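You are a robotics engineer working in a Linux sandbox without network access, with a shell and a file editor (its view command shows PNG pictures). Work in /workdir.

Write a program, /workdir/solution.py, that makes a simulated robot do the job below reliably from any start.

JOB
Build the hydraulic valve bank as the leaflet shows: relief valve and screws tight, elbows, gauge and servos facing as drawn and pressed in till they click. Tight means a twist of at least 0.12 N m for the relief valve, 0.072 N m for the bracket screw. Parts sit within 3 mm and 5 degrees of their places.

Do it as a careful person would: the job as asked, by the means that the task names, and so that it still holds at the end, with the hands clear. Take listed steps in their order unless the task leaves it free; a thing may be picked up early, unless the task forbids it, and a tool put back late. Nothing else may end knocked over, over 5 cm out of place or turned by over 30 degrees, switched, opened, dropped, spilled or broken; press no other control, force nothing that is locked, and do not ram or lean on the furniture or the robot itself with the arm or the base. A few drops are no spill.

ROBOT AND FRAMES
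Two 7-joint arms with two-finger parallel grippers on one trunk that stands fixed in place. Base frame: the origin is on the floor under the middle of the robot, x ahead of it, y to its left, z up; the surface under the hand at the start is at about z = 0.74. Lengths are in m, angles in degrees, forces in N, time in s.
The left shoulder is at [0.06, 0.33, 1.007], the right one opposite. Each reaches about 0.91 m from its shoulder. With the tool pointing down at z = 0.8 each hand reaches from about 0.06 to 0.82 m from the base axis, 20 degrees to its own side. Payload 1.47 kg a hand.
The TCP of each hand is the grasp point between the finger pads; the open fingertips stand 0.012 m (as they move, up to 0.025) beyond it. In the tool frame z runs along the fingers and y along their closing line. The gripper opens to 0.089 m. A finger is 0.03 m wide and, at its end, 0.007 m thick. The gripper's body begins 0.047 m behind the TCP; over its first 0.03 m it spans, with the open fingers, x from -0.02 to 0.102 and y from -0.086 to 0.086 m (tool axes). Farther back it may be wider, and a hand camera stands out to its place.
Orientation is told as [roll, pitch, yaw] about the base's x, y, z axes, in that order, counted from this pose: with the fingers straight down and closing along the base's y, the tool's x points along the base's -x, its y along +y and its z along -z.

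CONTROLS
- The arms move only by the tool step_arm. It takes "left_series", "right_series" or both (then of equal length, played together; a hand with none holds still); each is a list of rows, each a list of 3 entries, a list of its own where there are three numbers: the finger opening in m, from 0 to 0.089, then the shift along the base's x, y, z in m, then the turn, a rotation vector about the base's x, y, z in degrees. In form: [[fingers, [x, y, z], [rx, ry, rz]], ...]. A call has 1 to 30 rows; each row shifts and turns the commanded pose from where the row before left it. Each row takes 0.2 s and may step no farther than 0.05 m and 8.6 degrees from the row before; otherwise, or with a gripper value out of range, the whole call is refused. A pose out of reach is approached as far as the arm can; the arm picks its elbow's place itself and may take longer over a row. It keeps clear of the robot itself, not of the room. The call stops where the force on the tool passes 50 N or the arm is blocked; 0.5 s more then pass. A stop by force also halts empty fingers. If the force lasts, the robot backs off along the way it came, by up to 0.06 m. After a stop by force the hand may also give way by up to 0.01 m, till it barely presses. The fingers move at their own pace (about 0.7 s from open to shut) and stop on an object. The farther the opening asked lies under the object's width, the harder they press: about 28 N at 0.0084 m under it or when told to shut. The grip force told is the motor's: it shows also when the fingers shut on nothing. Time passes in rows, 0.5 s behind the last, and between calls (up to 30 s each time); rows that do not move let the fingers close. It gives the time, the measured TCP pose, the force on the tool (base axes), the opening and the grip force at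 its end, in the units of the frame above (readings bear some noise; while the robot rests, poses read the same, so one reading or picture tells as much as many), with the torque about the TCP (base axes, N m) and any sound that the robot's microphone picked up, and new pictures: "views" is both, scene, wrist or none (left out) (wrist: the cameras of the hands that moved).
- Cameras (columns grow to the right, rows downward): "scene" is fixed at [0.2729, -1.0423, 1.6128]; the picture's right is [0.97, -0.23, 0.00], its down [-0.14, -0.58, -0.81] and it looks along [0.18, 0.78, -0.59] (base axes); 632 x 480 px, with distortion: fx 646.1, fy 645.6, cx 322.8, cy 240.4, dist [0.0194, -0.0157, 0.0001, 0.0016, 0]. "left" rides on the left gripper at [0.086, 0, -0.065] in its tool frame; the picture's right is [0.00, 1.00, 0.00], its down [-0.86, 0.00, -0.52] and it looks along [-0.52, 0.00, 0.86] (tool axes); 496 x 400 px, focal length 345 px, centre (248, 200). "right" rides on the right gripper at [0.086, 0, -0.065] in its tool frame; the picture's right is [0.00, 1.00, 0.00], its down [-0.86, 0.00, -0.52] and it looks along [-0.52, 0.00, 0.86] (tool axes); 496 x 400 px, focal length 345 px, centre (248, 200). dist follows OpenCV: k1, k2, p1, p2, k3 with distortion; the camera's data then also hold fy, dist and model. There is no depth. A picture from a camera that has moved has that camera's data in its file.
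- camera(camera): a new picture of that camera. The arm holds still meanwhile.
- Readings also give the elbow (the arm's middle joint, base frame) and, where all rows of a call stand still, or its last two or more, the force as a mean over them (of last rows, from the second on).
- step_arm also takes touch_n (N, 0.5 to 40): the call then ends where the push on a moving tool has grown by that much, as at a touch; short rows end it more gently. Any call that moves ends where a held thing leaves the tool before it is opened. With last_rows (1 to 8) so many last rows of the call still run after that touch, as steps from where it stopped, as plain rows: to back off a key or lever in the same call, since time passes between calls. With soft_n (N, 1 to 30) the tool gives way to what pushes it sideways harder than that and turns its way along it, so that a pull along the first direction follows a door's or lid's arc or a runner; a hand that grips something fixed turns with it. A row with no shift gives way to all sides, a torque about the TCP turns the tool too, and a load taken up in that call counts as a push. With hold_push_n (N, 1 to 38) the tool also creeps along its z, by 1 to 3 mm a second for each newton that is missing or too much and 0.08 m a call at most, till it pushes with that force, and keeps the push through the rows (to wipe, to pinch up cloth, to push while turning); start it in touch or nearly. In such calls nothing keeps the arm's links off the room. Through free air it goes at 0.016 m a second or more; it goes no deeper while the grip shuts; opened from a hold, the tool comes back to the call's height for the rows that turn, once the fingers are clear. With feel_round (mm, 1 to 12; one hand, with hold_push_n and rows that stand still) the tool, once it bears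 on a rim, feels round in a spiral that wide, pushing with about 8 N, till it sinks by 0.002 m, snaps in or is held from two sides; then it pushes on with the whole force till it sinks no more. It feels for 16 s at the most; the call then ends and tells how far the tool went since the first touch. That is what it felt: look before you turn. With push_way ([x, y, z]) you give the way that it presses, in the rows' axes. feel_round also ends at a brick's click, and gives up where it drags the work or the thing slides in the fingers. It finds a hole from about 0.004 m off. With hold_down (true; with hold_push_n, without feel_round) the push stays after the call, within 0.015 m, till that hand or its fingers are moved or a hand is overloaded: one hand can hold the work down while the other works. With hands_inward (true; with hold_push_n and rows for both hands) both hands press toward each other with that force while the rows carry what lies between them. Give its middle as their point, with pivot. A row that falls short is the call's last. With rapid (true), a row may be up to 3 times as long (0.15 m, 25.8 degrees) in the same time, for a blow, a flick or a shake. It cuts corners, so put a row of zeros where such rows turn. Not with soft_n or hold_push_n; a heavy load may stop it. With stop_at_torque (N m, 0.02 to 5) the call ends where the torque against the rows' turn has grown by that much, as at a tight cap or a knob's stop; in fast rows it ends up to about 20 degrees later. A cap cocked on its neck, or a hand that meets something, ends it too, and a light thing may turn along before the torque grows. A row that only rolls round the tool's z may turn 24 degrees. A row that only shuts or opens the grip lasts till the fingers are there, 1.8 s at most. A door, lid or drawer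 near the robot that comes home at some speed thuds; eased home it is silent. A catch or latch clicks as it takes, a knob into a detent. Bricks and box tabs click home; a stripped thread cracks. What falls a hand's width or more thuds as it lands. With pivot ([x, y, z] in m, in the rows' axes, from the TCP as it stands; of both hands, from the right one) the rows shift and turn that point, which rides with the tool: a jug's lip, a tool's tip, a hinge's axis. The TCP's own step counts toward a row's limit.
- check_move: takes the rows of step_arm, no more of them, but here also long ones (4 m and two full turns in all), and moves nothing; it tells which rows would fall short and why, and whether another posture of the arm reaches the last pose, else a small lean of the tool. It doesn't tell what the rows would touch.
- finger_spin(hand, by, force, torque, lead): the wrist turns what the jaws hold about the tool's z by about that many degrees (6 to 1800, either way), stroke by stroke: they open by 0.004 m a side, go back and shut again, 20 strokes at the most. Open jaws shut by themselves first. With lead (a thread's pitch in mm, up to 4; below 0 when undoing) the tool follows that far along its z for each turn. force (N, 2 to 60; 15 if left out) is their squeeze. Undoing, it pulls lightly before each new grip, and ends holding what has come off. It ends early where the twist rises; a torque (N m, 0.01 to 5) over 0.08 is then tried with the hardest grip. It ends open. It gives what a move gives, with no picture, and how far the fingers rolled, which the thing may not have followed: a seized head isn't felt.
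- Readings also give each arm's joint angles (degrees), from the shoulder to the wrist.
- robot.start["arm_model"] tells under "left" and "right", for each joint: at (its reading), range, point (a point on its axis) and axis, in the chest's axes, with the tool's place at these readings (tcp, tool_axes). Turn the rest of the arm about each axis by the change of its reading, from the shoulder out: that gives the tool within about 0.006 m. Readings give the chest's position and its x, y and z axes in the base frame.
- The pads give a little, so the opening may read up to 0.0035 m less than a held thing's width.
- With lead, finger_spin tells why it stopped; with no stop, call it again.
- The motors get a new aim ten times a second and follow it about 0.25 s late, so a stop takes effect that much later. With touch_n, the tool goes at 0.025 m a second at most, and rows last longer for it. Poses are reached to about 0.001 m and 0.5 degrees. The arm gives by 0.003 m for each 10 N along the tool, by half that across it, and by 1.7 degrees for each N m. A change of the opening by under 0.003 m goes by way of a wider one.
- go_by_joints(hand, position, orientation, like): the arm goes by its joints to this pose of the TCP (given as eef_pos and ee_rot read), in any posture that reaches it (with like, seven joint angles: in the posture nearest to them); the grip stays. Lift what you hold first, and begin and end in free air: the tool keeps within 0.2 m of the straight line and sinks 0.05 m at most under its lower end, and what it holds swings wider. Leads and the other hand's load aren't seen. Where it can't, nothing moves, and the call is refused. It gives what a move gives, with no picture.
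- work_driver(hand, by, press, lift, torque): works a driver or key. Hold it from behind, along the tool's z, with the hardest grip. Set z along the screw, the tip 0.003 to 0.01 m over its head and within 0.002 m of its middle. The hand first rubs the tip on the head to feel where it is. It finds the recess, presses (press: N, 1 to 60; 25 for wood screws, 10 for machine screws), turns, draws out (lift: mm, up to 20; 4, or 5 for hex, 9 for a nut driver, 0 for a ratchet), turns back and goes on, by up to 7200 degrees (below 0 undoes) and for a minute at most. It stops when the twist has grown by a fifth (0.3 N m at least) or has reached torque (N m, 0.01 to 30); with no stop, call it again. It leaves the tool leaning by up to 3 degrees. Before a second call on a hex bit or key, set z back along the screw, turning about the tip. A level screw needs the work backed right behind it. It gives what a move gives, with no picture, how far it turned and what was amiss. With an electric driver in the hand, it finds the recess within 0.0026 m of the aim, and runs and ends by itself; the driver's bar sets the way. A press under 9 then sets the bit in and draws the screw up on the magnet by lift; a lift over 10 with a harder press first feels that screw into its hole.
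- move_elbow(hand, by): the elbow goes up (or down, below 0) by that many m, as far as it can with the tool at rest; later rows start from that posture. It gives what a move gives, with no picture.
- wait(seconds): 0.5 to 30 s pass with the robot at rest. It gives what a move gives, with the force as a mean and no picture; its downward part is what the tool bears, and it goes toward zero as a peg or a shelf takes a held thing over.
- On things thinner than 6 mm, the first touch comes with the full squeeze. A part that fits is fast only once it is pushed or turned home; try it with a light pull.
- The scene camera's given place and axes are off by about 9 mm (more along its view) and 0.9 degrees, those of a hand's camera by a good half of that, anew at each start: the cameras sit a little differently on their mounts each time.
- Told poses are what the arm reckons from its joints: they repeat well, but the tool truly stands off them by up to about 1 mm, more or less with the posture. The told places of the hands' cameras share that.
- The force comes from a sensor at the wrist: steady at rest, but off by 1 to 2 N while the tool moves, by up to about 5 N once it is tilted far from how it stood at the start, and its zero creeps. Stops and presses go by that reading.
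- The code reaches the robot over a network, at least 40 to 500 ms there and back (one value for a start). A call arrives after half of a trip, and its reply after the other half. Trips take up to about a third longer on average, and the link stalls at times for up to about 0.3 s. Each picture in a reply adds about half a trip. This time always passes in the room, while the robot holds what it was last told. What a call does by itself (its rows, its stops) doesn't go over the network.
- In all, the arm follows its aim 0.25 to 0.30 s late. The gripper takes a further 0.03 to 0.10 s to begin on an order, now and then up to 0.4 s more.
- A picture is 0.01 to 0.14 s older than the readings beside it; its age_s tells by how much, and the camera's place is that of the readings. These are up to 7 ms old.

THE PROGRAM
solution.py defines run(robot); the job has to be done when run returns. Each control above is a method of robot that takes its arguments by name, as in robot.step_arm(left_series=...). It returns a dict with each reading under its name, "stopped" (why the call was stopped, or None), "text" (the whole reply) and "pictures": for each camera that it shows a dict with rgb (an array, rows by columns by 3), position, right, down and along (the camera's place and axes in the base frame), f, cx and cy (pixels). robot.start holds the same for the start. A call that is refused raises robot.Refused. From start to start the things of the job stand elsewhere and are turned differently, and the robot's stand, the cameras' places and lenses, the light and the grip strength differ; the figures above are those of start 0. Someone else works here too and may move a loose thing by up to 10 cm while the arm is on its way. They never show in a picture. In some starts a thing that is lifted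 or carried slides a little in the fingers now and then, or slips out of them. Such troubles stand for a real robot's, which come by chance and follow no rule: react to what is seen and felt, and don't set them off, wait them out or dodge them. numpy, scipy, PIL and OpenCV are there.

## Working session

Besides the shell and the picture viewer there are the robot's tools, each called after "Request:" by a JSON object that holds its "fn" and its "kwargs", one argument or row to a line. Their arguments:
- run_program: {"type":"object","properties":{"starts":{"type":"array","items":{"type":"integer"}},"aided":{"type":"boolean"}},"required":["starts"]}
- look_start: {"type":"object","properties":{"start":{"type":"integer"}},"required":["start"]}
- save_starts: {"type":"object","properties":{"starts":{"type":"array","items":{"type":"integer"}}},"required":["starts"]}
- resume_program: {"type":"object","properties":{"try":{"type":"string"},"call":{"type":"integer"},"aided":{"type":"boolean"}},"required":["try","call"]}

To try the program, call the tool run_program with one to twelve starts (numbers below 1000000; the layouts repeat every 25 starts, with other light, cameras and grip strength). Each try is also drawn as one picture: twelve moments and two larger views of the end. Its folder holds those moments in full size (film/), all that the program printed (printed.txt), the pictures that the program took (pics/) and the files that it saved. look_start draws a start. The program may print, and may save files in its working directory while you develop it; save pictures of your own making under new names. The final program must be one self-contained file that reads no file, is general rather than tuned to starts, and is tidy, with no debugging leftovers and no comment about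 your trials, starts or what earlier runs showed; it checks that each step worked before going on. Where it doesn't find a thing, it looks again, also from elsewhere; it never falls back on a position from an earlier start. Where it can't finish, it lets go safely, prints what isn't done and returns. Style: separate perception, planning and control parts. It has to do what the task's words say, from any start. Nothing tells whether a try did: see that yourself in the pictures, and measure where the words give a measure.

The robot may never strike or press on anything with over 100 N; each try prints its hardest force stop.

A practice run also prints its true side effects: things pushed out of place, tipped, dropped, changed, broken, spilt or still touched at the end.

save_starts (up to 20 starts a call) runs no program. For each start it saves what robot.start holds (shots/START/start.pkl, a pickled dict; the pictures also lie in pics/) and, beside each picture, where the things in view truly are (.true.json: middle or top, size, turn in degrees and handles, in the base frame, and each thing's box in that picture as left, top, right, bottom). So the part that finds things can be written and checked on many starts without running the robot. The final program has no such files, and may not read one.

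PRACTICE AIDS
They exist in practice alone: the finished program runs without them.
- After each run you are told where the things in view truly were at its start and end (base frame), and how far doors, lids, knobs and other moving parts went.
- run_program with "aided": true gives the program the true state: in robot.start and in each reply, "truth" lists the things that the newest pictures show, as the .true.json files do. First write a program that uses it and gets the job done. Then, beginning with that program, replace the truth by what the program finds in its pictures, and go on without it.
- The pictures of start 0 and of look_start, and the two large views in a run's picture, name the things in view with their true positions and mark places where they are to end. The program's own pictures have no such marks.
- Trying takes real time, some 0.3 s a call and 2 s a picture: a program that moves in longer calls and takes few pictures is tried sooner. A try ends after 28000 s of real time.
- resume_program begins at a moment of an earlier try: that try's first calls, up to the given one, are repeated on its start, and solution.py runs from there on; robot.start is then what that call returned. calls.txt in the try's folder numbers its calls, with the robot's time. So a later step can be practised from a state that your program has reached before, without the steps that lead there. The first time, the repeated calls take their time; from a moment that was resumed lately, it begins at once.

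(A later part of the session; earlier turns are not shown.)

```bash
cd /workdir && wc -l src/*.py && ls runs | tail -12 && cat src/e_planning.py
```

```text
    85 src/a_geometry.py
   216 src/b_models.py
   344 src/c_views.py
   337 src/d_search.py
   531 src/e_planning.py
   510 src/f_control.py
  2023 total
039_start23
040_start23
041_start0
041_start1
041_start11
041_start15
041_start17
041_start19
041_start23
041_start24
041_start4
041_start8

# ======================================================================================
# Planning
# ======================================================================================

class Mishap(Exception):
    """A step did not work, and has to be tried anew."""


@dataclass(eq=False)
class Fitting:
    """How a kind of part is held and fitted. Lengths are in mm, heights count from its seat."""
    grips: tuple        # each: the middle between the pads, the closing axis, the width
    depth: float        # it begins to enter at this height,
    let_go: tuple       # and may be let go between these two
    last_grip: tuple = ()  # for pressing or tightening: axis, width, height of the fingertips
    swivels: bool = True   # it goes in facing any way
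    twist: float = 0.0     # N m to tighten with,
    push: float = 0.0      # and how far the arm is sprung down meanwhile to keep the block from turning

    @property
    def clicks(self):
        return bool(self.last_grip) and not self.twist

    @property
    def turns(self):
        return np.arange(-180, 180, 15) if self.swivels else np.zeros(1)


ELBOW_FITTING = Fitting((((0, -4.55, 11.7), Y, 20.9), ((0, -4.55, 14), Y, 20.9), ((0, 0, 12), X, 11.8)), 10, (0, 5),
                        (X, 11.8, 9))
FITTINGS = {
    RELIEF: Fitting((((0, 0, 14.5), Y, 22.4),), 8, (3.3, 4.8), (Y, 22.4, 8.5), twist=0.16, push=2.5),
    SPOOL: Fitting((((0, 0, 6), Y, 14.6),), 16, (0, 10)),
    COUPLING: Fitting((((0, 0, 9), Y, 14.8), ((0, 0, 12), Y, 14.8)), 5.7, (0, 2)),
    GAUGE: Fitting((((0, 0, 13), Y, 27.6),), 9, (4.5, 4.5), (Y, 27.6, 10)),
    RED_ELBOW: ELBOW_FITTING,
    BLUE_ELBOW: ELBOW_FITTING,
    PLATE: Fitting((((0, 0, 2), Y, 47.2), ((0, -0.4, 2), X, 55.2)), 4.5, (0, 0), swivels=False),
    SCREW: Fitting((((0, 0, 2), Y, 9),), 12, (5, 8), (Y, 9, 3), twist=0.085, push=0.3),
    SERVO: Fitting((((0, 0, 12.5), Y, 29.4), ((0, 0, 16), Y, 29.4), ((0, 0, 14), X, 14.7)), 8.2, (0, 3),
                   (Y, 29.4, 2.6), swivels=False)}
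PLAY = 7 * MM
DRAG = 35 * MM
STEEPEST = 67
# Where a part may sit on the pads: across the finger, and how far behind its tip.
PAD_PLACES = ((0, 7), (0, 5), (0, 3.5), (8, 6), (-8, 6), (11, 4.5), (-11, 4.5), (-12.5, 4), (-13, 3), (-13.2, 2))


@dataclass(eq=False)
class Hold:
    """A way to hold a part: the tool's pose in the part's frame, and the width between the pads."""
    tool: np.ndarray
    width: float
    cost: float = 0.0
    rough: bool = False


def hold_at(middle, axis, width, slant, across, behind):
    """The hold that comes at a part `slant` degrees off its top."""
    forward = turn(axis, slant) @ -Z
    rotation = np.transpose([np.cross(axis, forward), axis, forward])
    place = np.multiply(middle, MM) - rotation @ [across * MM, 0, finger_reach(width * MM) - behind * MM]
    return Hold(pose(rotation, place), width * MM, 8 / min(FINGER_HALF_WIDTH - abs(across), behind) + abs(across) / 15)


@functools.cache
def skin_of(kind):
    return kind.shape.skin(max(1.5 * MM, kind.shape.radius / 40))


@functools.cache
def holds_for(kind):
    """All the holds in which nothing but the pads meets a part."""
    holds, margin = [], max(0.5 * MM, kind.shape.radius / 50)
    slants = [0] + [s * a for a in (10, 20, 25, 30, 40, 50, 65, 90, 115, 130, 150) for s in (-1, 1)] + [180]
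    for middle, axis, width in FITTINGS[kind].grips:
        hand = Shape(finger_solids(width * MM + 4 * margin) + HAND_BODY.solids[:1])
        for side, slant, place in itertools.product((1,) if kind.round else (1, -1), slants, PAD_PLACES):
            hold = hold_at(middle, side * axis, width, slant, *place)
            points = apply(inverse(hold.tool), skin_of(kind))
            if hand.depth_inside(points[abs(points[:, 1]) > hold.width / 2 + 1.5 * margin]).max(initial=-1) < -margin:
                holds.append(hold)
    return holds


def rough_holds(thing):
    """Holds at any heading, on whatever stands out of a part as it lies. They only serve to get it out of a tight spot."""
    holds, points = [], apply(thing.pose, skin_of(thing.kind)) - thing.middle
    for yaw, tilt in itertools.product(range(0, 360, 15), (0, -20, 20)):
        rotation = turn(Z, yaw) @ turn(Y, tilt) @ TOOL_DOWN
        x, y, z = (points @ rotation).T
        for across, depth in itertools.product(np.array([0, -8, 8, -13, 13]) * MM, np.array([5, 7, 9, 12, 16]) * MM):
            covered = (abs(x - across) < 14 * MM) & (z < z.min() + depth - MM)
            if covered.sum() > 8:
                low, high = y[covered].min(), y[covered].max()
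                one, other = (np.c_[x, z][covered & (abs(y - face) < 0.7 * MM)] for face in (low, high))
                skew, width = norm(one[:, None] - other).min() / (high - low + MM), np.ceil((high - low) / (2 * MM)) * 2 * MM
                if skew < 0.4 and 4 * MM < width < 0.07:
                    place = thing.middle + rotation @ [across, (low + high) / 2, z.min() + depth - finger_reach(width)]
                    cost = 10 * skew + 20 * MM / depth + (abs(across) + abs(one[:, 0].mean() + other[:, 0].mean())) / (8 * MM)
                    holds.append(Hold(inverse(thing.pose) @ pose(rotation, place), width, cost, rough=True))
    return holds


def fingertip_contacts():
    """Poses of the tool, upright and leaning, in which its shut fingertips bear on the origin from along z."""
    contacts = [(X, 0, x, y) for x in (0, -8, 8, -12, 12) for y in (0, -4, 4)]
    for tilt in (-35, -20, 20, 35):
        contacts += [(X, tilt, x, 7 * np.sign(tilt)) for x in (0, -10, 10)] + [(Y, tilt, -FINGER_HALF_WIDTH * np.sign(tilt), 0)]
    return np.array([pose(turn(axis, tilt)) @ pose(position=(-x * MM, -y * MM, -finger_reach(0))) for axis, tilt, x, y in contacts])


@functools.cache
def hand_points(width):
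    """Points on the fingers as they open from a width, and points on the rest of the hand."""
    solids = finger_solids(width + PLAY)
    fingers = np.vstack([Shape(solids[0:2] + solids[4:6]).skin(4 * MM), Shape(finger_solids(width)[::4]).skin(4 * MM)])
    return fingers, np.vstack([Shape(solids[2:4] + solids[6:8]).skin(10 * MM), HAND_BODY.skin(12 * MM)])


def turned_about(kind, where):
    """The poses in which a part takes up the same room."""
    if not kind.round:
        return where[None]
    level = heading(where[2, :3]) if abs(where[2, 2]) < 0.98 else 0
    return where @ pose(turn(Z, level + np.arange(0, 360, 15)))


class Chain:
    """Kinematics of one arm. Joint angles are in degrees, one posture to a row."""

    STIFFNESS = np.array([0, 0, 1.0, 0, 0.15, 0, 0])

    def __init__(self, start, side):
        model = start["arm_model"][side]
        chest = pose(np.transpose(start["chest axes"]), start["chest position"])
        self.at = np.array(model["at"])
        self.low, self.high = np.transpose(model["range"]) + np.array([[5, 5, 5, 33, 5, 5, 8], [-5] * 6 + [-8]])
        self.points = apply(chest, model["point"])
        self.axes = np.array(model["axis"]) @ chest[:3, :3].T
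        self.tool = chest @ pose(np.transpose(model["tool_axes"]), model["tcp"])
        self.shoulder = self.points[1]

    def forward(self, joints):
        """The tool's poses, and a point on each joint and its axis."""
        link = np.tile(np.eye(4), (len(joints), 1, 1))
        points, axes = [], []
        for i, (point, axis) in enumerate(zip(self.points, self.axes)):
            points.append(apply(link, point))
            axes.append(link[:, :3, :3] @ axis)
            rotation = turn(axis, joints[:, i] - self.at[i])
            link = link @ pose(rotation, point - rotation @ point)
        return link @ self.tool, np.stack(points, 1), np.stack(axes, 1)

    def forearm(self, joints):
        """Middles of balls that cover the arm from the elbow to the wrist."""
        _, points, axes = self.forward(joints)
        along = points[:, 3, None] + np.linspace(0, 1, 8)[:, None] * (points[:, 5] - points[:, 3])[:, None]
        return np.concatenate([along, points[:, 5, None] + [[-0.035], [0.035]] * axes[:, 5, None]], 1)

    def strain(self, joints):
        """How far postures are from an easy one: elbow up, wrist straight, no joint near its end."""
        room = np.minimum(joints - self.low, self.high - joints)
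        crowding = 1.5 * np.clip(1 - room / 28, 0, 1) ** 2 + 6 * np.clip(1 - room / 10, 0, 1)
        return (self.STIFFNESS * np.radians(joints) ** 2 + crowding).sum(-1)

    def follow(self, goals, joints, rounds=16, spin=False):
        """Postures near `joints` that reach the goals, and which of them do. With `spin` the last joint may wrap round."""
        joints = np.array(joints, float)
        for i in range(rounds + 1):
            tool, points, axes = self.forward(joints)
            twist = rotvec(goals[..., :3, :3] @ np.swapaxes(tool[:, :3, :3], 1, 2))
            error = np.hstack([goals[..., :3, 3] - tool[:, :3, 3], 0.2 * twist])
            if i == rounds:
                return joints, (norm(error) < MM) & (abs(joints[:, 6]) <= self.high[6])
            motion = np.concatenate([np.cross(axes, tool[:, None, :3, 3] - points), 0.2 * axes], 2)
            jacobian = np.swapaxes(motion, 1, 2)
            inverse_jacobian = motion @ np.linalg.inv(jacobian @ motion + 1e-4 * np.eye(6))
            crowding = np.clip(1 - (joints - self.low) / 25, 0, 1) - np.clip(1 - (self.high - joints) / 25, 0, 1)
            ease = (crowding - self.STIFFNESS * np.radians(joints)) * 0.3 * (spin and i < rounds - 5)
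            step = ease + (inverse_jacobian @ (error[..., None] - jacobian @ ease[..., None]))[..., 0]
            joints += np.degrees(step * np.minimum(1, 0.6 / np.maximum(abs(step[:, :6]).max(1, keepdims=True), 1e-9)))
            joints[:, :6] = np.clip(joints[:, :6], self.low[:6], self.high[:6])
            joints[:, 6] = wrap(joints[:, 6]) if spin else joints[:, 6]

    def postures(self, goals):
        """Several postures for each goal, and their strain; it is endless for those that fall short."""
        wrists = ((0, 60), (0, -30), (80, 60), (-80, 60), (150, 40), (-150, 40))
        seeds = np.tile([[0.0, 20, 0, 90, roll, bend, 0] for roll, bend in wrists], (len(goals), 1))
        goals = goals.repeat(len(wrists), 0)
        seeds[:, 0] = heading(apply(goals, -0.25 * Z) - self.shoulder)
        tool, _, axes = self.forward(seeds)
        off = np.swapaxes(tool[:, :3, :3], 1, 2) @ goals[:, :3, :3]
        roll = np.arctan2(off[:, 1, 0] - off[:, 0, 1], off[:, 0, 0] + off[:, 1, 1])
        seeds[:, 6] = np.degrees(roll) * np.sign((axes[:, 6] * tool[:, :3, 2]).sum(1))
        joints, reached = self.follow(goals, seeds, 20, spin=True)
        return joints.reshape(-1, len(wrists), 7), np.where(reached, self.strain(joints), np.inf).reshape(-1, len(wrists))


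class Obstacles:
    """The heights over the bench, widened by several margins."""

    MARGINS = (1, 3, 6, 9, 14)
    TIGHTNESS = np.array([np.inf, 2.5, 0.7, 0])
    LINK_RADIUS = 48

    def __init__(self, heights):
        cv2.circle(heights, np.int32(plan_cells(np.zeros(3), MM)).tolist(), 140, 0.46 / STEP, -1)
        self.for_links = cv2.dilate(heights, np.ones((2 * self.LINK_RADIUS - 9,) * 2))[..., None]
        layers = []
        for step in np.diff((0,) + self.MARGINS):
            layers.append(cv2.dilate(layers[-1] if layers else heights, cv2.getStructuringElement(cv2.MORPH_ELLIPSE, (2 * step + 1,) * 2)))
        layers = np.dstack(layers)
        self.for_fingers, self.for_body = layers[..., :3], layers[..., 2:]

    @staticmethod
    def clearances(layers, points):
        """How far points are over each layer."""
        return points[..., 2:] - TABLE - lookup(layers, plan_cells(points, MM)) * np.float32(STEP)

    def room(self, layers, points, above):
        """How many of the margins each set of points keeps."""
        return (self.clearances(layers, points).min(-2) > above).sum(-1)

    def tightness(self, tools, width, above=0.0):
        """What it costs to have the hand at these poses; it is endless where the hand doesn't fit."""
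        fingers, body = map(np.float32, hand_points(width))
        rooms = np.zeros(len(tools), int)
        tips = box((-15.7, 15.7), (-width / 2 / MM - 9, width / 2 / MM + 9), (0, finger_reach(width) / MM), DARK).corners
        hopeful = np.flatnonzero(apply(tools, tips)[..., 2].min(1) > TABLE)
        for batch in np.array_split(hopeful, 1 + len(hopeful) // 50):
            rooms[batch] = self.room(self.for_fingers, apply(np.float32(tools[batch]), fingers), 0.8 * MM + above)
            batch = batch[rooms[batch] > 0]
            rooms[batch] = np.minimum(rooms[batch], self.room(self.for_body, apply(np.float32(tools[batch]), body), 4 * MM + above))
        return self.TIGHTNESS[rooms]

    def clear_of(self, balls):
        return self.room(self.for_links, balls, self.LINK_RADIUS * MM) > 0

    def in_sight(self, eyes, point):
        """Which eyes have a point in plain view."""
        line = point + np.linspace(0.25, 1, 30)[:, None] * (eyes - point)[:, None]
        return self.room(self.for_fingers, line, 0) > 0


@dataclass(eq=False)
class Stance:
    """A pose of the tool, and a posture of one arm that reaches it."""
    side: str
    tool: np.ndarray
    joints: np.ndarray


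def camera_at(eye, bearing, pitch):
    """The tool's pose with its camera at `eye`, looking `pitch` degrees off straight down toward a bearing."""
    rotation = turn(Z, bearing + 180) @ turn(Y, CAMERA_PITCH + pitch) @ TOOL_DOWN
    return pose(rotation, eye - rotation @ CAMERA_PLACE)


def survey_poses(chain, again=0):
    """Poses from which one hand's camera sees its half of the bench; each time `again` they are a little different."""
    own = np.sign(chain.shoulder[1])
    shift = turn(Z, 135 * again) @ X * 0.04 * bool(again)
    spots = [(0.48, 0.35, 1.12, 0), (0.48, 0.08, 1.12, 0), (0.70, 0.08, 1.12, 0), (0.70, 0.35, 1.12, 0), (0.70, 0.62, 1.12, 0),
             (0.52, 0.16, 1.28, 25), (0.50, 0.52, 1.28, 25), (0.22, 0.73, 1.12, 0), (0.40, 0.62, 1.15, 0)]
    eyes = np.array(spots)[:, :3] * [1, own, 1] + shift
    return camera_at(eyes, heading(eyes - chain.shoulder), np.array(spots)[:, 3])


class Planner:
    """Chooses hands, holds and ways for the bench as it stands, without the thing that is being moved.

    The more `setbacks` there have been, the more chance has a say, so that a step that failed is tried in another way.
    """

    def __init__(self, bench, chains, moved=None, setbacks=0):
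        self.bench, self.chains, self.setbacks = bench, chains, setbacks
        self.whims = dict(zip(chains, np.random.default_rng(setbacks).normal(size=(len(chains), 3, 3))))
        self.obstacles = Obstacles(bench.heights(moved))
< truncated lines 301-318 >
...joints[0])

    def costs(self, places, holds, sides, rises=(0,), wanted=True):
        """For each hand, what it costs to hold a part in each of some places in each way; and how high it can be let go."""
        tools = places[:, None] @ np.array([hold.tool for hold in holds])
        widths = np.array([hold.width for hold in holds])
        slant = angle_between(tools[..., :3, 2], -Z)
        open_ = (slant < STEEPEST) & (abs(tools[..., 2, 1]) < 0.72) & wanted
        costs, heights = np.full(slant.shape, np.inf), np.zeros(slant.shape)
        for width, rise in itertools.product(np.unique(widths), rises):
            chosen = open_ & (widths == width) & np.isinf(costs)
            heights[chosen] = rise
            costs[chosen] = self.obstacles.tightness(shifted(tools[chosen], rise * Z), width) + (rise - rises[0]) / (3 * MM)
        costs += 2 * (slant / 60) ** 2 + 6 * tools[..., 2, 1] ** 2
        by_side, fits = {side: costs.copy() for side in sides}, np.isfinite(costs)
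        for side in sides if fits.any() else ():
            by_side[side][fits] += self.reach(side, tools[fits])[0]
        return by_side, heights

    def seat_costs(self, seat, holds, sides):
        """As `costs`, for each of the turns that a part may have in its seat."""
        fitting = FITTINGS[seat.kind]
        (low, high), askew = fitting.let_go, fitting.clicks * fitting.turns[:, None]
        places = self.bench.seat_pose(seat) @ pose(turn(Z, fitting.turns))
        costs, rises = self.costs(places, holds, sides, np.linspace(low, high, 1 + int((high - low) / 1.3)) * MM)
        costs = {side: costs[side] + np.where(askew, 5 + abs(askew) / 90, 0) for side in sides}
        return costs, np.where(askew, high * MM, rises)  # a part that faces the wrong way must not click yet

    def open_room(self):
        """How far the bench is bare round each cell of the plan."""
        bare = self.obstacles.for_fingers[::2, ::2, 0] < MM / STEP
        return cv2.distanceTransform(np.uint8(bare) & filled(self.bench.outline), cv2.DIST_L2, 5) * PLAN_CELL

    def free_spots(self, near):
        """Places on the bench with room to put a part down, the handiest first."""
        room = self.open_room()
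        worth = np.where(room > 0.03, np.minimum(room, 0.06) * 8 - norm(PLAN - near[:2]) - 1.5 * np.clip(PLAN[..., 0] - 0.6, 0, 1), -9)
        for _ in range(10):
            if worth.max() > -9:
                spot = PLAN[np.unravel_index(worth.argmax(), worth.shape)]
                worth[norm(PLAN - spot) < 0.09] = -9
                yield np.r_[spot, 0]

    def halfway(self, thing, seat, holds, taking):
        """Where to put a part down so that it can be fitted from there: the cost, hand, hold and pose.

        `taking` tells for each hand what it costs to have the part in each of `holds`.
        """
        kind, later = thing.kind, holds_for(thing.kind)
        fitting = {side: costs.min(0) for side, costs in self.seat_costs(seat, later, self.chains)[0].items()}
        fittable, easiest = np.isfinite(np.min(list(fitting.values()), 0)), np.min(list(taking.values()), 0)
        takable = np.isfinite(easiest) & (easiest <= np.sort(easiest)[:10 if holds[0].rough else 120].max())
        rests = [thing.pose[2, :3]] if holds[0].rough else [(1, 0, 0) if up[0] and kind.round else up for up in kind.rests[:3]]
        if thing.pose[2, 2] < -0.7:
            rests += [(1, 0, -0.5), (0, 1, -0.5)]  # let go like this, it tips onto its side
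        best, good = (np.inf,), 0
        for spot in self.free_spots((thing.middle + self.bench.block.middle) / 2):
            places = shifted(resting(kind, rests, 30, kind.floors[-1]), spot)
            turns = np.array([turned_about(kind, where) for where in places])
            shape = turns.shape[:2] + (-1,)
            puts, drops = self.costs(turns.reshape(-1, 4, 4), holds, taking, np.array([0, 1.5, 3, 6, 12]) * MM, takable)
            takes = self.costs(turns.reshape(-1, 4, 4), later, self.chains, wanted=fittable)[0]
            onward = np.min([(takes[side] + fitting[side]).reshape(shape).min((1, 2)) for side in takes], 0)
            onward = np.minimum(onward, 40 + 30 * np.clip(-places[:, 2, 2], 0, 1))
            for side in taking:
                costs = (puts[side] + taking[side] + drops / (2 * MM)).reshape(shape) + onward[:, None, None]
                place, variant, hold = least = np.unravel_index(costs.argmin(), costs.shape)
                where = shifted(turns[place, variant], drops.reshape(shape)[least] * Z)
                best = min(best, (costs.min(), side, hold, where), key=lambda choice: choice[0])
            good += best[0] < 40 or holds[0].rough
            if good == 3:
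                break
        return best

    def grasp(self, thing, seat, handy, rough=False):
        """How to pick a part up: the stance and the hold, or None. The hand that is `handy` is preferred."""
        places = thing.pose[None] if rough else turned_about(thing.kind, thing.pose)
        holds = rough_holds(thing) if rough else holds_for(thing.kind)
        taking = self.costs(places, holds, self.chains)[0] if holds else {}
        for side in taking:
            taking[side] += [hold.cost + 0.5 * (side != handy) for hold in holds]
            taking[side] += 3 * (thing.kind is GAUGE) * abs(places[:, None, :3, 0] @ thing.pose[:3, 0])
        least = {side: costs.min(0) for side, costs in taking.items()}
        if np.isinf(list(least.values())).all():
            return None
        choices = [(np.inf,)]
        if not rough:
            for side, costs in self.seat_costs(seat, holds, self.chains)[0].items():
                totals = least[side] + costs.min(0)
                choices.append((totals.min() + 3, side, totals.argmin()))
        if min(choices)[0] > 16 + min(self.setbacks, 6):
            choices.append(self.halfway(thing, seat, holds, least)[:3])
        if np.isinf(min(choices)[0]):
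            return None
        _, side, hold = min(choices)
        tool = places[taking[side][:, hold].argmin()] @ holds[hold].tool
        return self.stance(side, tool), replace(holds[hold], tool=inverse(thing.pose) @ tool)

    def dragging(self, thing):
        """How to draw a lying part into the open under the shut fingertips: the stance on its top and the shift, or None."""
        points = apply(thing.pose, skin_of(thing.kind))
        shifts = turn(Z, np.arange(0, 360, 15)) @ X * DRAG
        ways = np.linspace(0 * shifts, shifts, 8, axis=1)
        clashes = (self.obstacles.clearances(self.obstacles.for_fingers, points + ways[:, :, None])[..., 0] < -6 * MM).mean(2)
        room = lookup(self.open_room(), plan_cells(thing.middle + shifts)) * (clashes.max(1) <= clashes[:, 0] + 0.01)
        if thing.pose[2, 2] > 0.9 or room.max() < 15 * MM:
            return None
        way, top = ways[room.argmax()], points[points[:, 2] > points[:, 2].max() - MM].mean(0)
        tools = pose(turn(Z, np.arange(0, 360, 15)) @ TOOL_DOWN, top)[:, None] @ fingertip_contacts()
        tools, choices = tools.reshape(-1, 4, 4), []
        costs = np.max([self.obstacles.tightness(shifted(tools, shift), 0) for shift in way[::2]], 0) + norm(tools[:, :2, 3] - top[:2]) / 0.01
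        tools, costs = tools[np.isfinite(costs)], costs[np.isfinite(costs)]
        for side in self.chains if len(tools) else ():
            totals = costs + self.reach(side, tools)[0] + self.reach(side, shifted(tools, way[-1]))[0]
            choices.append((totals.min(), side, totals.argmin()))
        cost, side, best = min(choices, default=(np.inf, None, None))
        return (self.stance(side, tools[best]), way[-1]) if np.isfinite(cost) else None

    def seating(self, side, seat, hold):
        """For a held part, its turn in the seat and the height at which to let it go; None if it can't get there."""
        costs, rises = self.seat_costs(seat, [hold], [side])
        best = costs[side].argmin()
        return (FITTINGS[seat.kind].turns[best], rises[best, 0]) if np.isfinite(costs[side].min()) and not hold.rough else None

    def laying(self, side, thing, seat, hold):
        """The pose on the bench for a held part."""
        best = self.halfway(thing, seat, [hold], {side: np.zeros(1)})
        if np.isinf(best[0]):
            raise Mishap(f"there is no room to put the {thing.kind.name} down")
        return best[3]

    def last_grip(self, thing, angle, handy):
        """How to work a part from straight above: the stance, the hold, and as much of a turn by `angle` as there is room for."""
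        axis, width, tips = FITTINGS[thing.kind].last_grip
        holds = [hold_at((0, 0, tips + 1), side * axis, width, 0, 0, 1) for side in (1, -1)]
        tools = (turned_about(thing.kind, thing.pose)[:, None] @ np.array([hold.tool for hold in holds])).reshape(-1, 4, 4)
        sweep, choices = np.linspace(0, angle, 13), []
        tightness = np.array([self.obstacles.tightness(tools @ pose(turn(Z, -part)), width * MM, -0.5 * MM) for part in sweep])
        for side, chain in self.chains.items():
            strain, joints = self.reach(side, tools)
            rolls = joints[:, 6] + np.outer(sweep, chain.forward(joints)[2][:, 6, 2])
            free = np.logical_and.accumulate(np.isfinite(tightness) & (abs(rolls) < chain.high[6]))
            costs = np.where(free[1], strain + np.where(free, tightness, 15).mean(0) + 0.5 * (side != handy), np.inf)
            best = costs.argmin()
            choices.append((costs[best], side, Stance(side, tools[best], joints[best]), sweep[free[:, best].sum() - 1]))
        cost, _, stance, room = min(choices)
        if np.isinf(cost):
            raise Mishap(f"the {thing.kind.name} can't be reached from above")
        return stance, Hold(inverse(thing.pose) @ stance.tool, width * MM), room

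    def hover(self, stance, width, offsets):
        """The stance at the first of some offsets (mm back along the fingers, mm up) that is free and within reach."""
        chain = self.chains[stance.side]
        tools = shifted(stance.tool, np.array(offsets) @ [-stance.tool[:3, 2], Z] * MM)
        joints, reached = chain.follow(tools, np.tile(stance.joints, (len(tools), 1)))
        free = reached & np.isfinite(self.obstacles.tightness(tools, width)) & self.obstacles.clear_of(chain.forearm(joints))
        if not free.any():
            raise Mishap("there is no room over the place")
        return Stance(stance.side, tools[free.argmax()], joints[free.argmax()])

    def viewpoint(self, point, distance, now, earlier=()):
        """A stance from which to see a point, from another side than the earlier views. `now` has each free arm's posture."""
        bearings, pitches = np.meshgrid(np.arange(0, 360, 30), (-CAMERA_PITCH, -15, 0, 25))
        ways = turn(Z, bearings.ravel()) @ turn(Y, -pitches.ravel()) @ -Z
        eyes = np.vstack([point - ways * distance, point - ways * (distance + 0.07)])
        tools = camera_at(eyes, np.tile(bearings.ravel(), 2), np.tile(pitches.ravel(), 2))
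        costs = self.obstacles.tightness(tools, 60 * MM, 10 * MM) + 20 * (norm(eyes - point) - distance)
        costs += 8 * ~self.obstacles.in_sight(eyes, point) + angle_between(eyes - point, Z) / 60
        for view in earlier:
            costs += np.clip(40 - angle_between(eyes - point, view.eye - point), 0, 40) / 6
        choices = []
        for order, (side, posture) in enumerate(now.items()):
            strain, joints = self.reach(side, tools)
            totals = costs + strain + abs(joints - posture).max(1) / 120 + 3 * order
            choices.append((totals.min(), Stance(side, tools[totals.argmin()], joints[totals.argmin()])))
        cost, stance = min(choices, key=lambda choice: choice[0])
        if np.isinf(cost):
            raise Mishap("a place can't be looked at")
        return stance

    def route(self, start, goal, width, load, lowest):
        """The lowest free way from one stance to another, at least `lowest` over the bench: a pose to rise to, and postures to pass.

        `load` has points on the held part, in the tool's frame.
        """
        chain = self.chains[start.side]
        ends, postures = np.array([start.tool, goal.tool]), np.array([start.joints, goal.joints])
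        inward = unit((chain.shoulder - ends[:, :3, 3]) * [1, 1, 0])

        def is_clear(joints, margin):
            tools = chain.forward(joints)[0]
            return (self.obstacles.tightness(tools, width, margin).max() < 3 - margin / (3 * MM)
                    and self.obstacles.clear_of(chain.forearm(joints)).all()
                    and self.obstacles.room(self.obstacles.for_body, apply(tools, load), margin).min() > 0)

        levels = np.array([0, 0.09, 0.12, 0.16, 0.21, 0.27, 0.33, 0.4])
        for level, drawn_in in itertools.product(TABLE + levels[levels >= lowest], (0, 0.4, -0.4)):
            rises = np.clip(level - ends[:, 2, 3], 0, None)[:, None]
            joints, reached = chain.follow(shifted(ends, rises * (Z + drawn_in * inward)), postures)
            path = np.linspace(*joints, 3 + int(abs(joints[1] - joints[0]) @ [0.7, 0.7, 0.5, 0.5, 0.25, 0.25, 0.12]))
            slanting = (rises[:, 0] > 0) & (~reached | bool(drawn_in))
            if is_clear(path, 8 * MM) and all(is_clear(slant[1:], 0) for slant in np.linspace(postures, joints, 8, axis=1)[slanting]):
                return chain.forward(joints)[0][0], self.legs(chain, path)
        raise Mishap("no way is clear for the arm")

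    def legs(self, chain, path):
        """Postures on a path between which the tool keeps near the straight line."""
        places = chain.forward(path)[0][:, :3, 3]
        bulge = norm(places - np.linspace(places[0], places[-1], len(path))).max()
        if len(path) < 5 or (bulge < 0.08 and places[:, 2].min() > places[[0, -1], 2].min() - 0.02):
            return [path[-1]]
        return self.legs(chain, path[:len(path) // 2 + 1]) + self.legs(chain, path[len(path) // 2:])


def leaning_side(servo):
    """A servo that lies on its side goes in with the hand leaning toward one end of the block: +1 or -1."""
    return np.round(servo.pose[2, 0])


def next_seat(bench):
    """The seat to fill next. The servos' are taken from such an end that the hand always leans over an empty one."""
    seats = [seat for seat in SEATS if seat not in bench.fitted]
    if seats[0].kind is not SERVO:
        return seats[0]
    taken = sum(seat.place[0] for seat in bench.fitted if seat.kind is SERVO)
    way = -taken or sum(leaning_side(thing) for thing in bench.loose if thing.kind is SERVO)
    return min(seats, key=lambda seat: way * seat.place[0])


def parts_for(seat, bench):
    """The loose parts that would do for a seat, the best first."""
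    way = -np.sign(sum(other.place[0] for other in [seat, *bench.fitted] if other.kind is SERVO))
    return sorted((thing for thing in bench.loose if thing.kind is seat.kind), key=lambda thing: (
        thing.failures, way * leaning_side(thing), norm(thing.middle - bench.seat_pose(seat)[:3, 3])))
```

```bash
cd /workdir && sed -n 296,322p src/e_planning.py
```

```text
        if np.isinf(strain[0]):
            raise Mishap("a pose is out of reach")
        return Stance(side, tool, joints[0])

    def costs(self, places, holds, sides, rises=(0,), wanted=True):
        """For each hand, what it costs to hold a part in each of some places in each way; and how high it can be let go."""
        tools = places[:, None] @ np.array([hold.tool for hold in holds])
        widths = np.array([hold.width for hold in holds])
        slant = angle_between(tools[..., :3, 2], -Z)
        open_ = (slant < STEEPEST) & (abs(tools[..., 2, 1]) < 0.72) & wanted
        costs, heights = np.full(slant.shape, np.inf), np.zeros(slant.shape)
        for width, rise in itertools.product(np.unique(widths), rises):
            chosen = open_ & (widths == width) & np.isinf(costs)
            heights[chosen] = rise
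            costs[chosen] = self.obstacles.tightness(shifted(tools[chosen], rise * Z), width) + (rise - rises[0]) / (3 * MM)
        costs += 2 * (slant / 60) ** 2 + 6 * tools[..., 2, 1] ** 2
        by_side, fits = {side: costs.copy() for side in sides}, np.isfinite(costs)
        for side in sides if fits.any() else ():
            by_side[side][fits] += self.reach(side, tools[fits])[0]
        return by_side, heights

    def seat_costs(self, seat, holds, sides):
        """As `costs`, for each of the turns that a part may have in its seat."""
        fitting = FITTINGS[seat.kind]
        (low, high), askew = fitting.let_go, fitting.clicks * fitting.turns[:, None]
        places = self.bench.seat_pose(seat) @ pose(turn(Z, fitting.turns))
        costs, rises = self.costs(places, holds, sides, np.linspace(low, high, 1 + int((high - low) / 1.3)) * MM)
```

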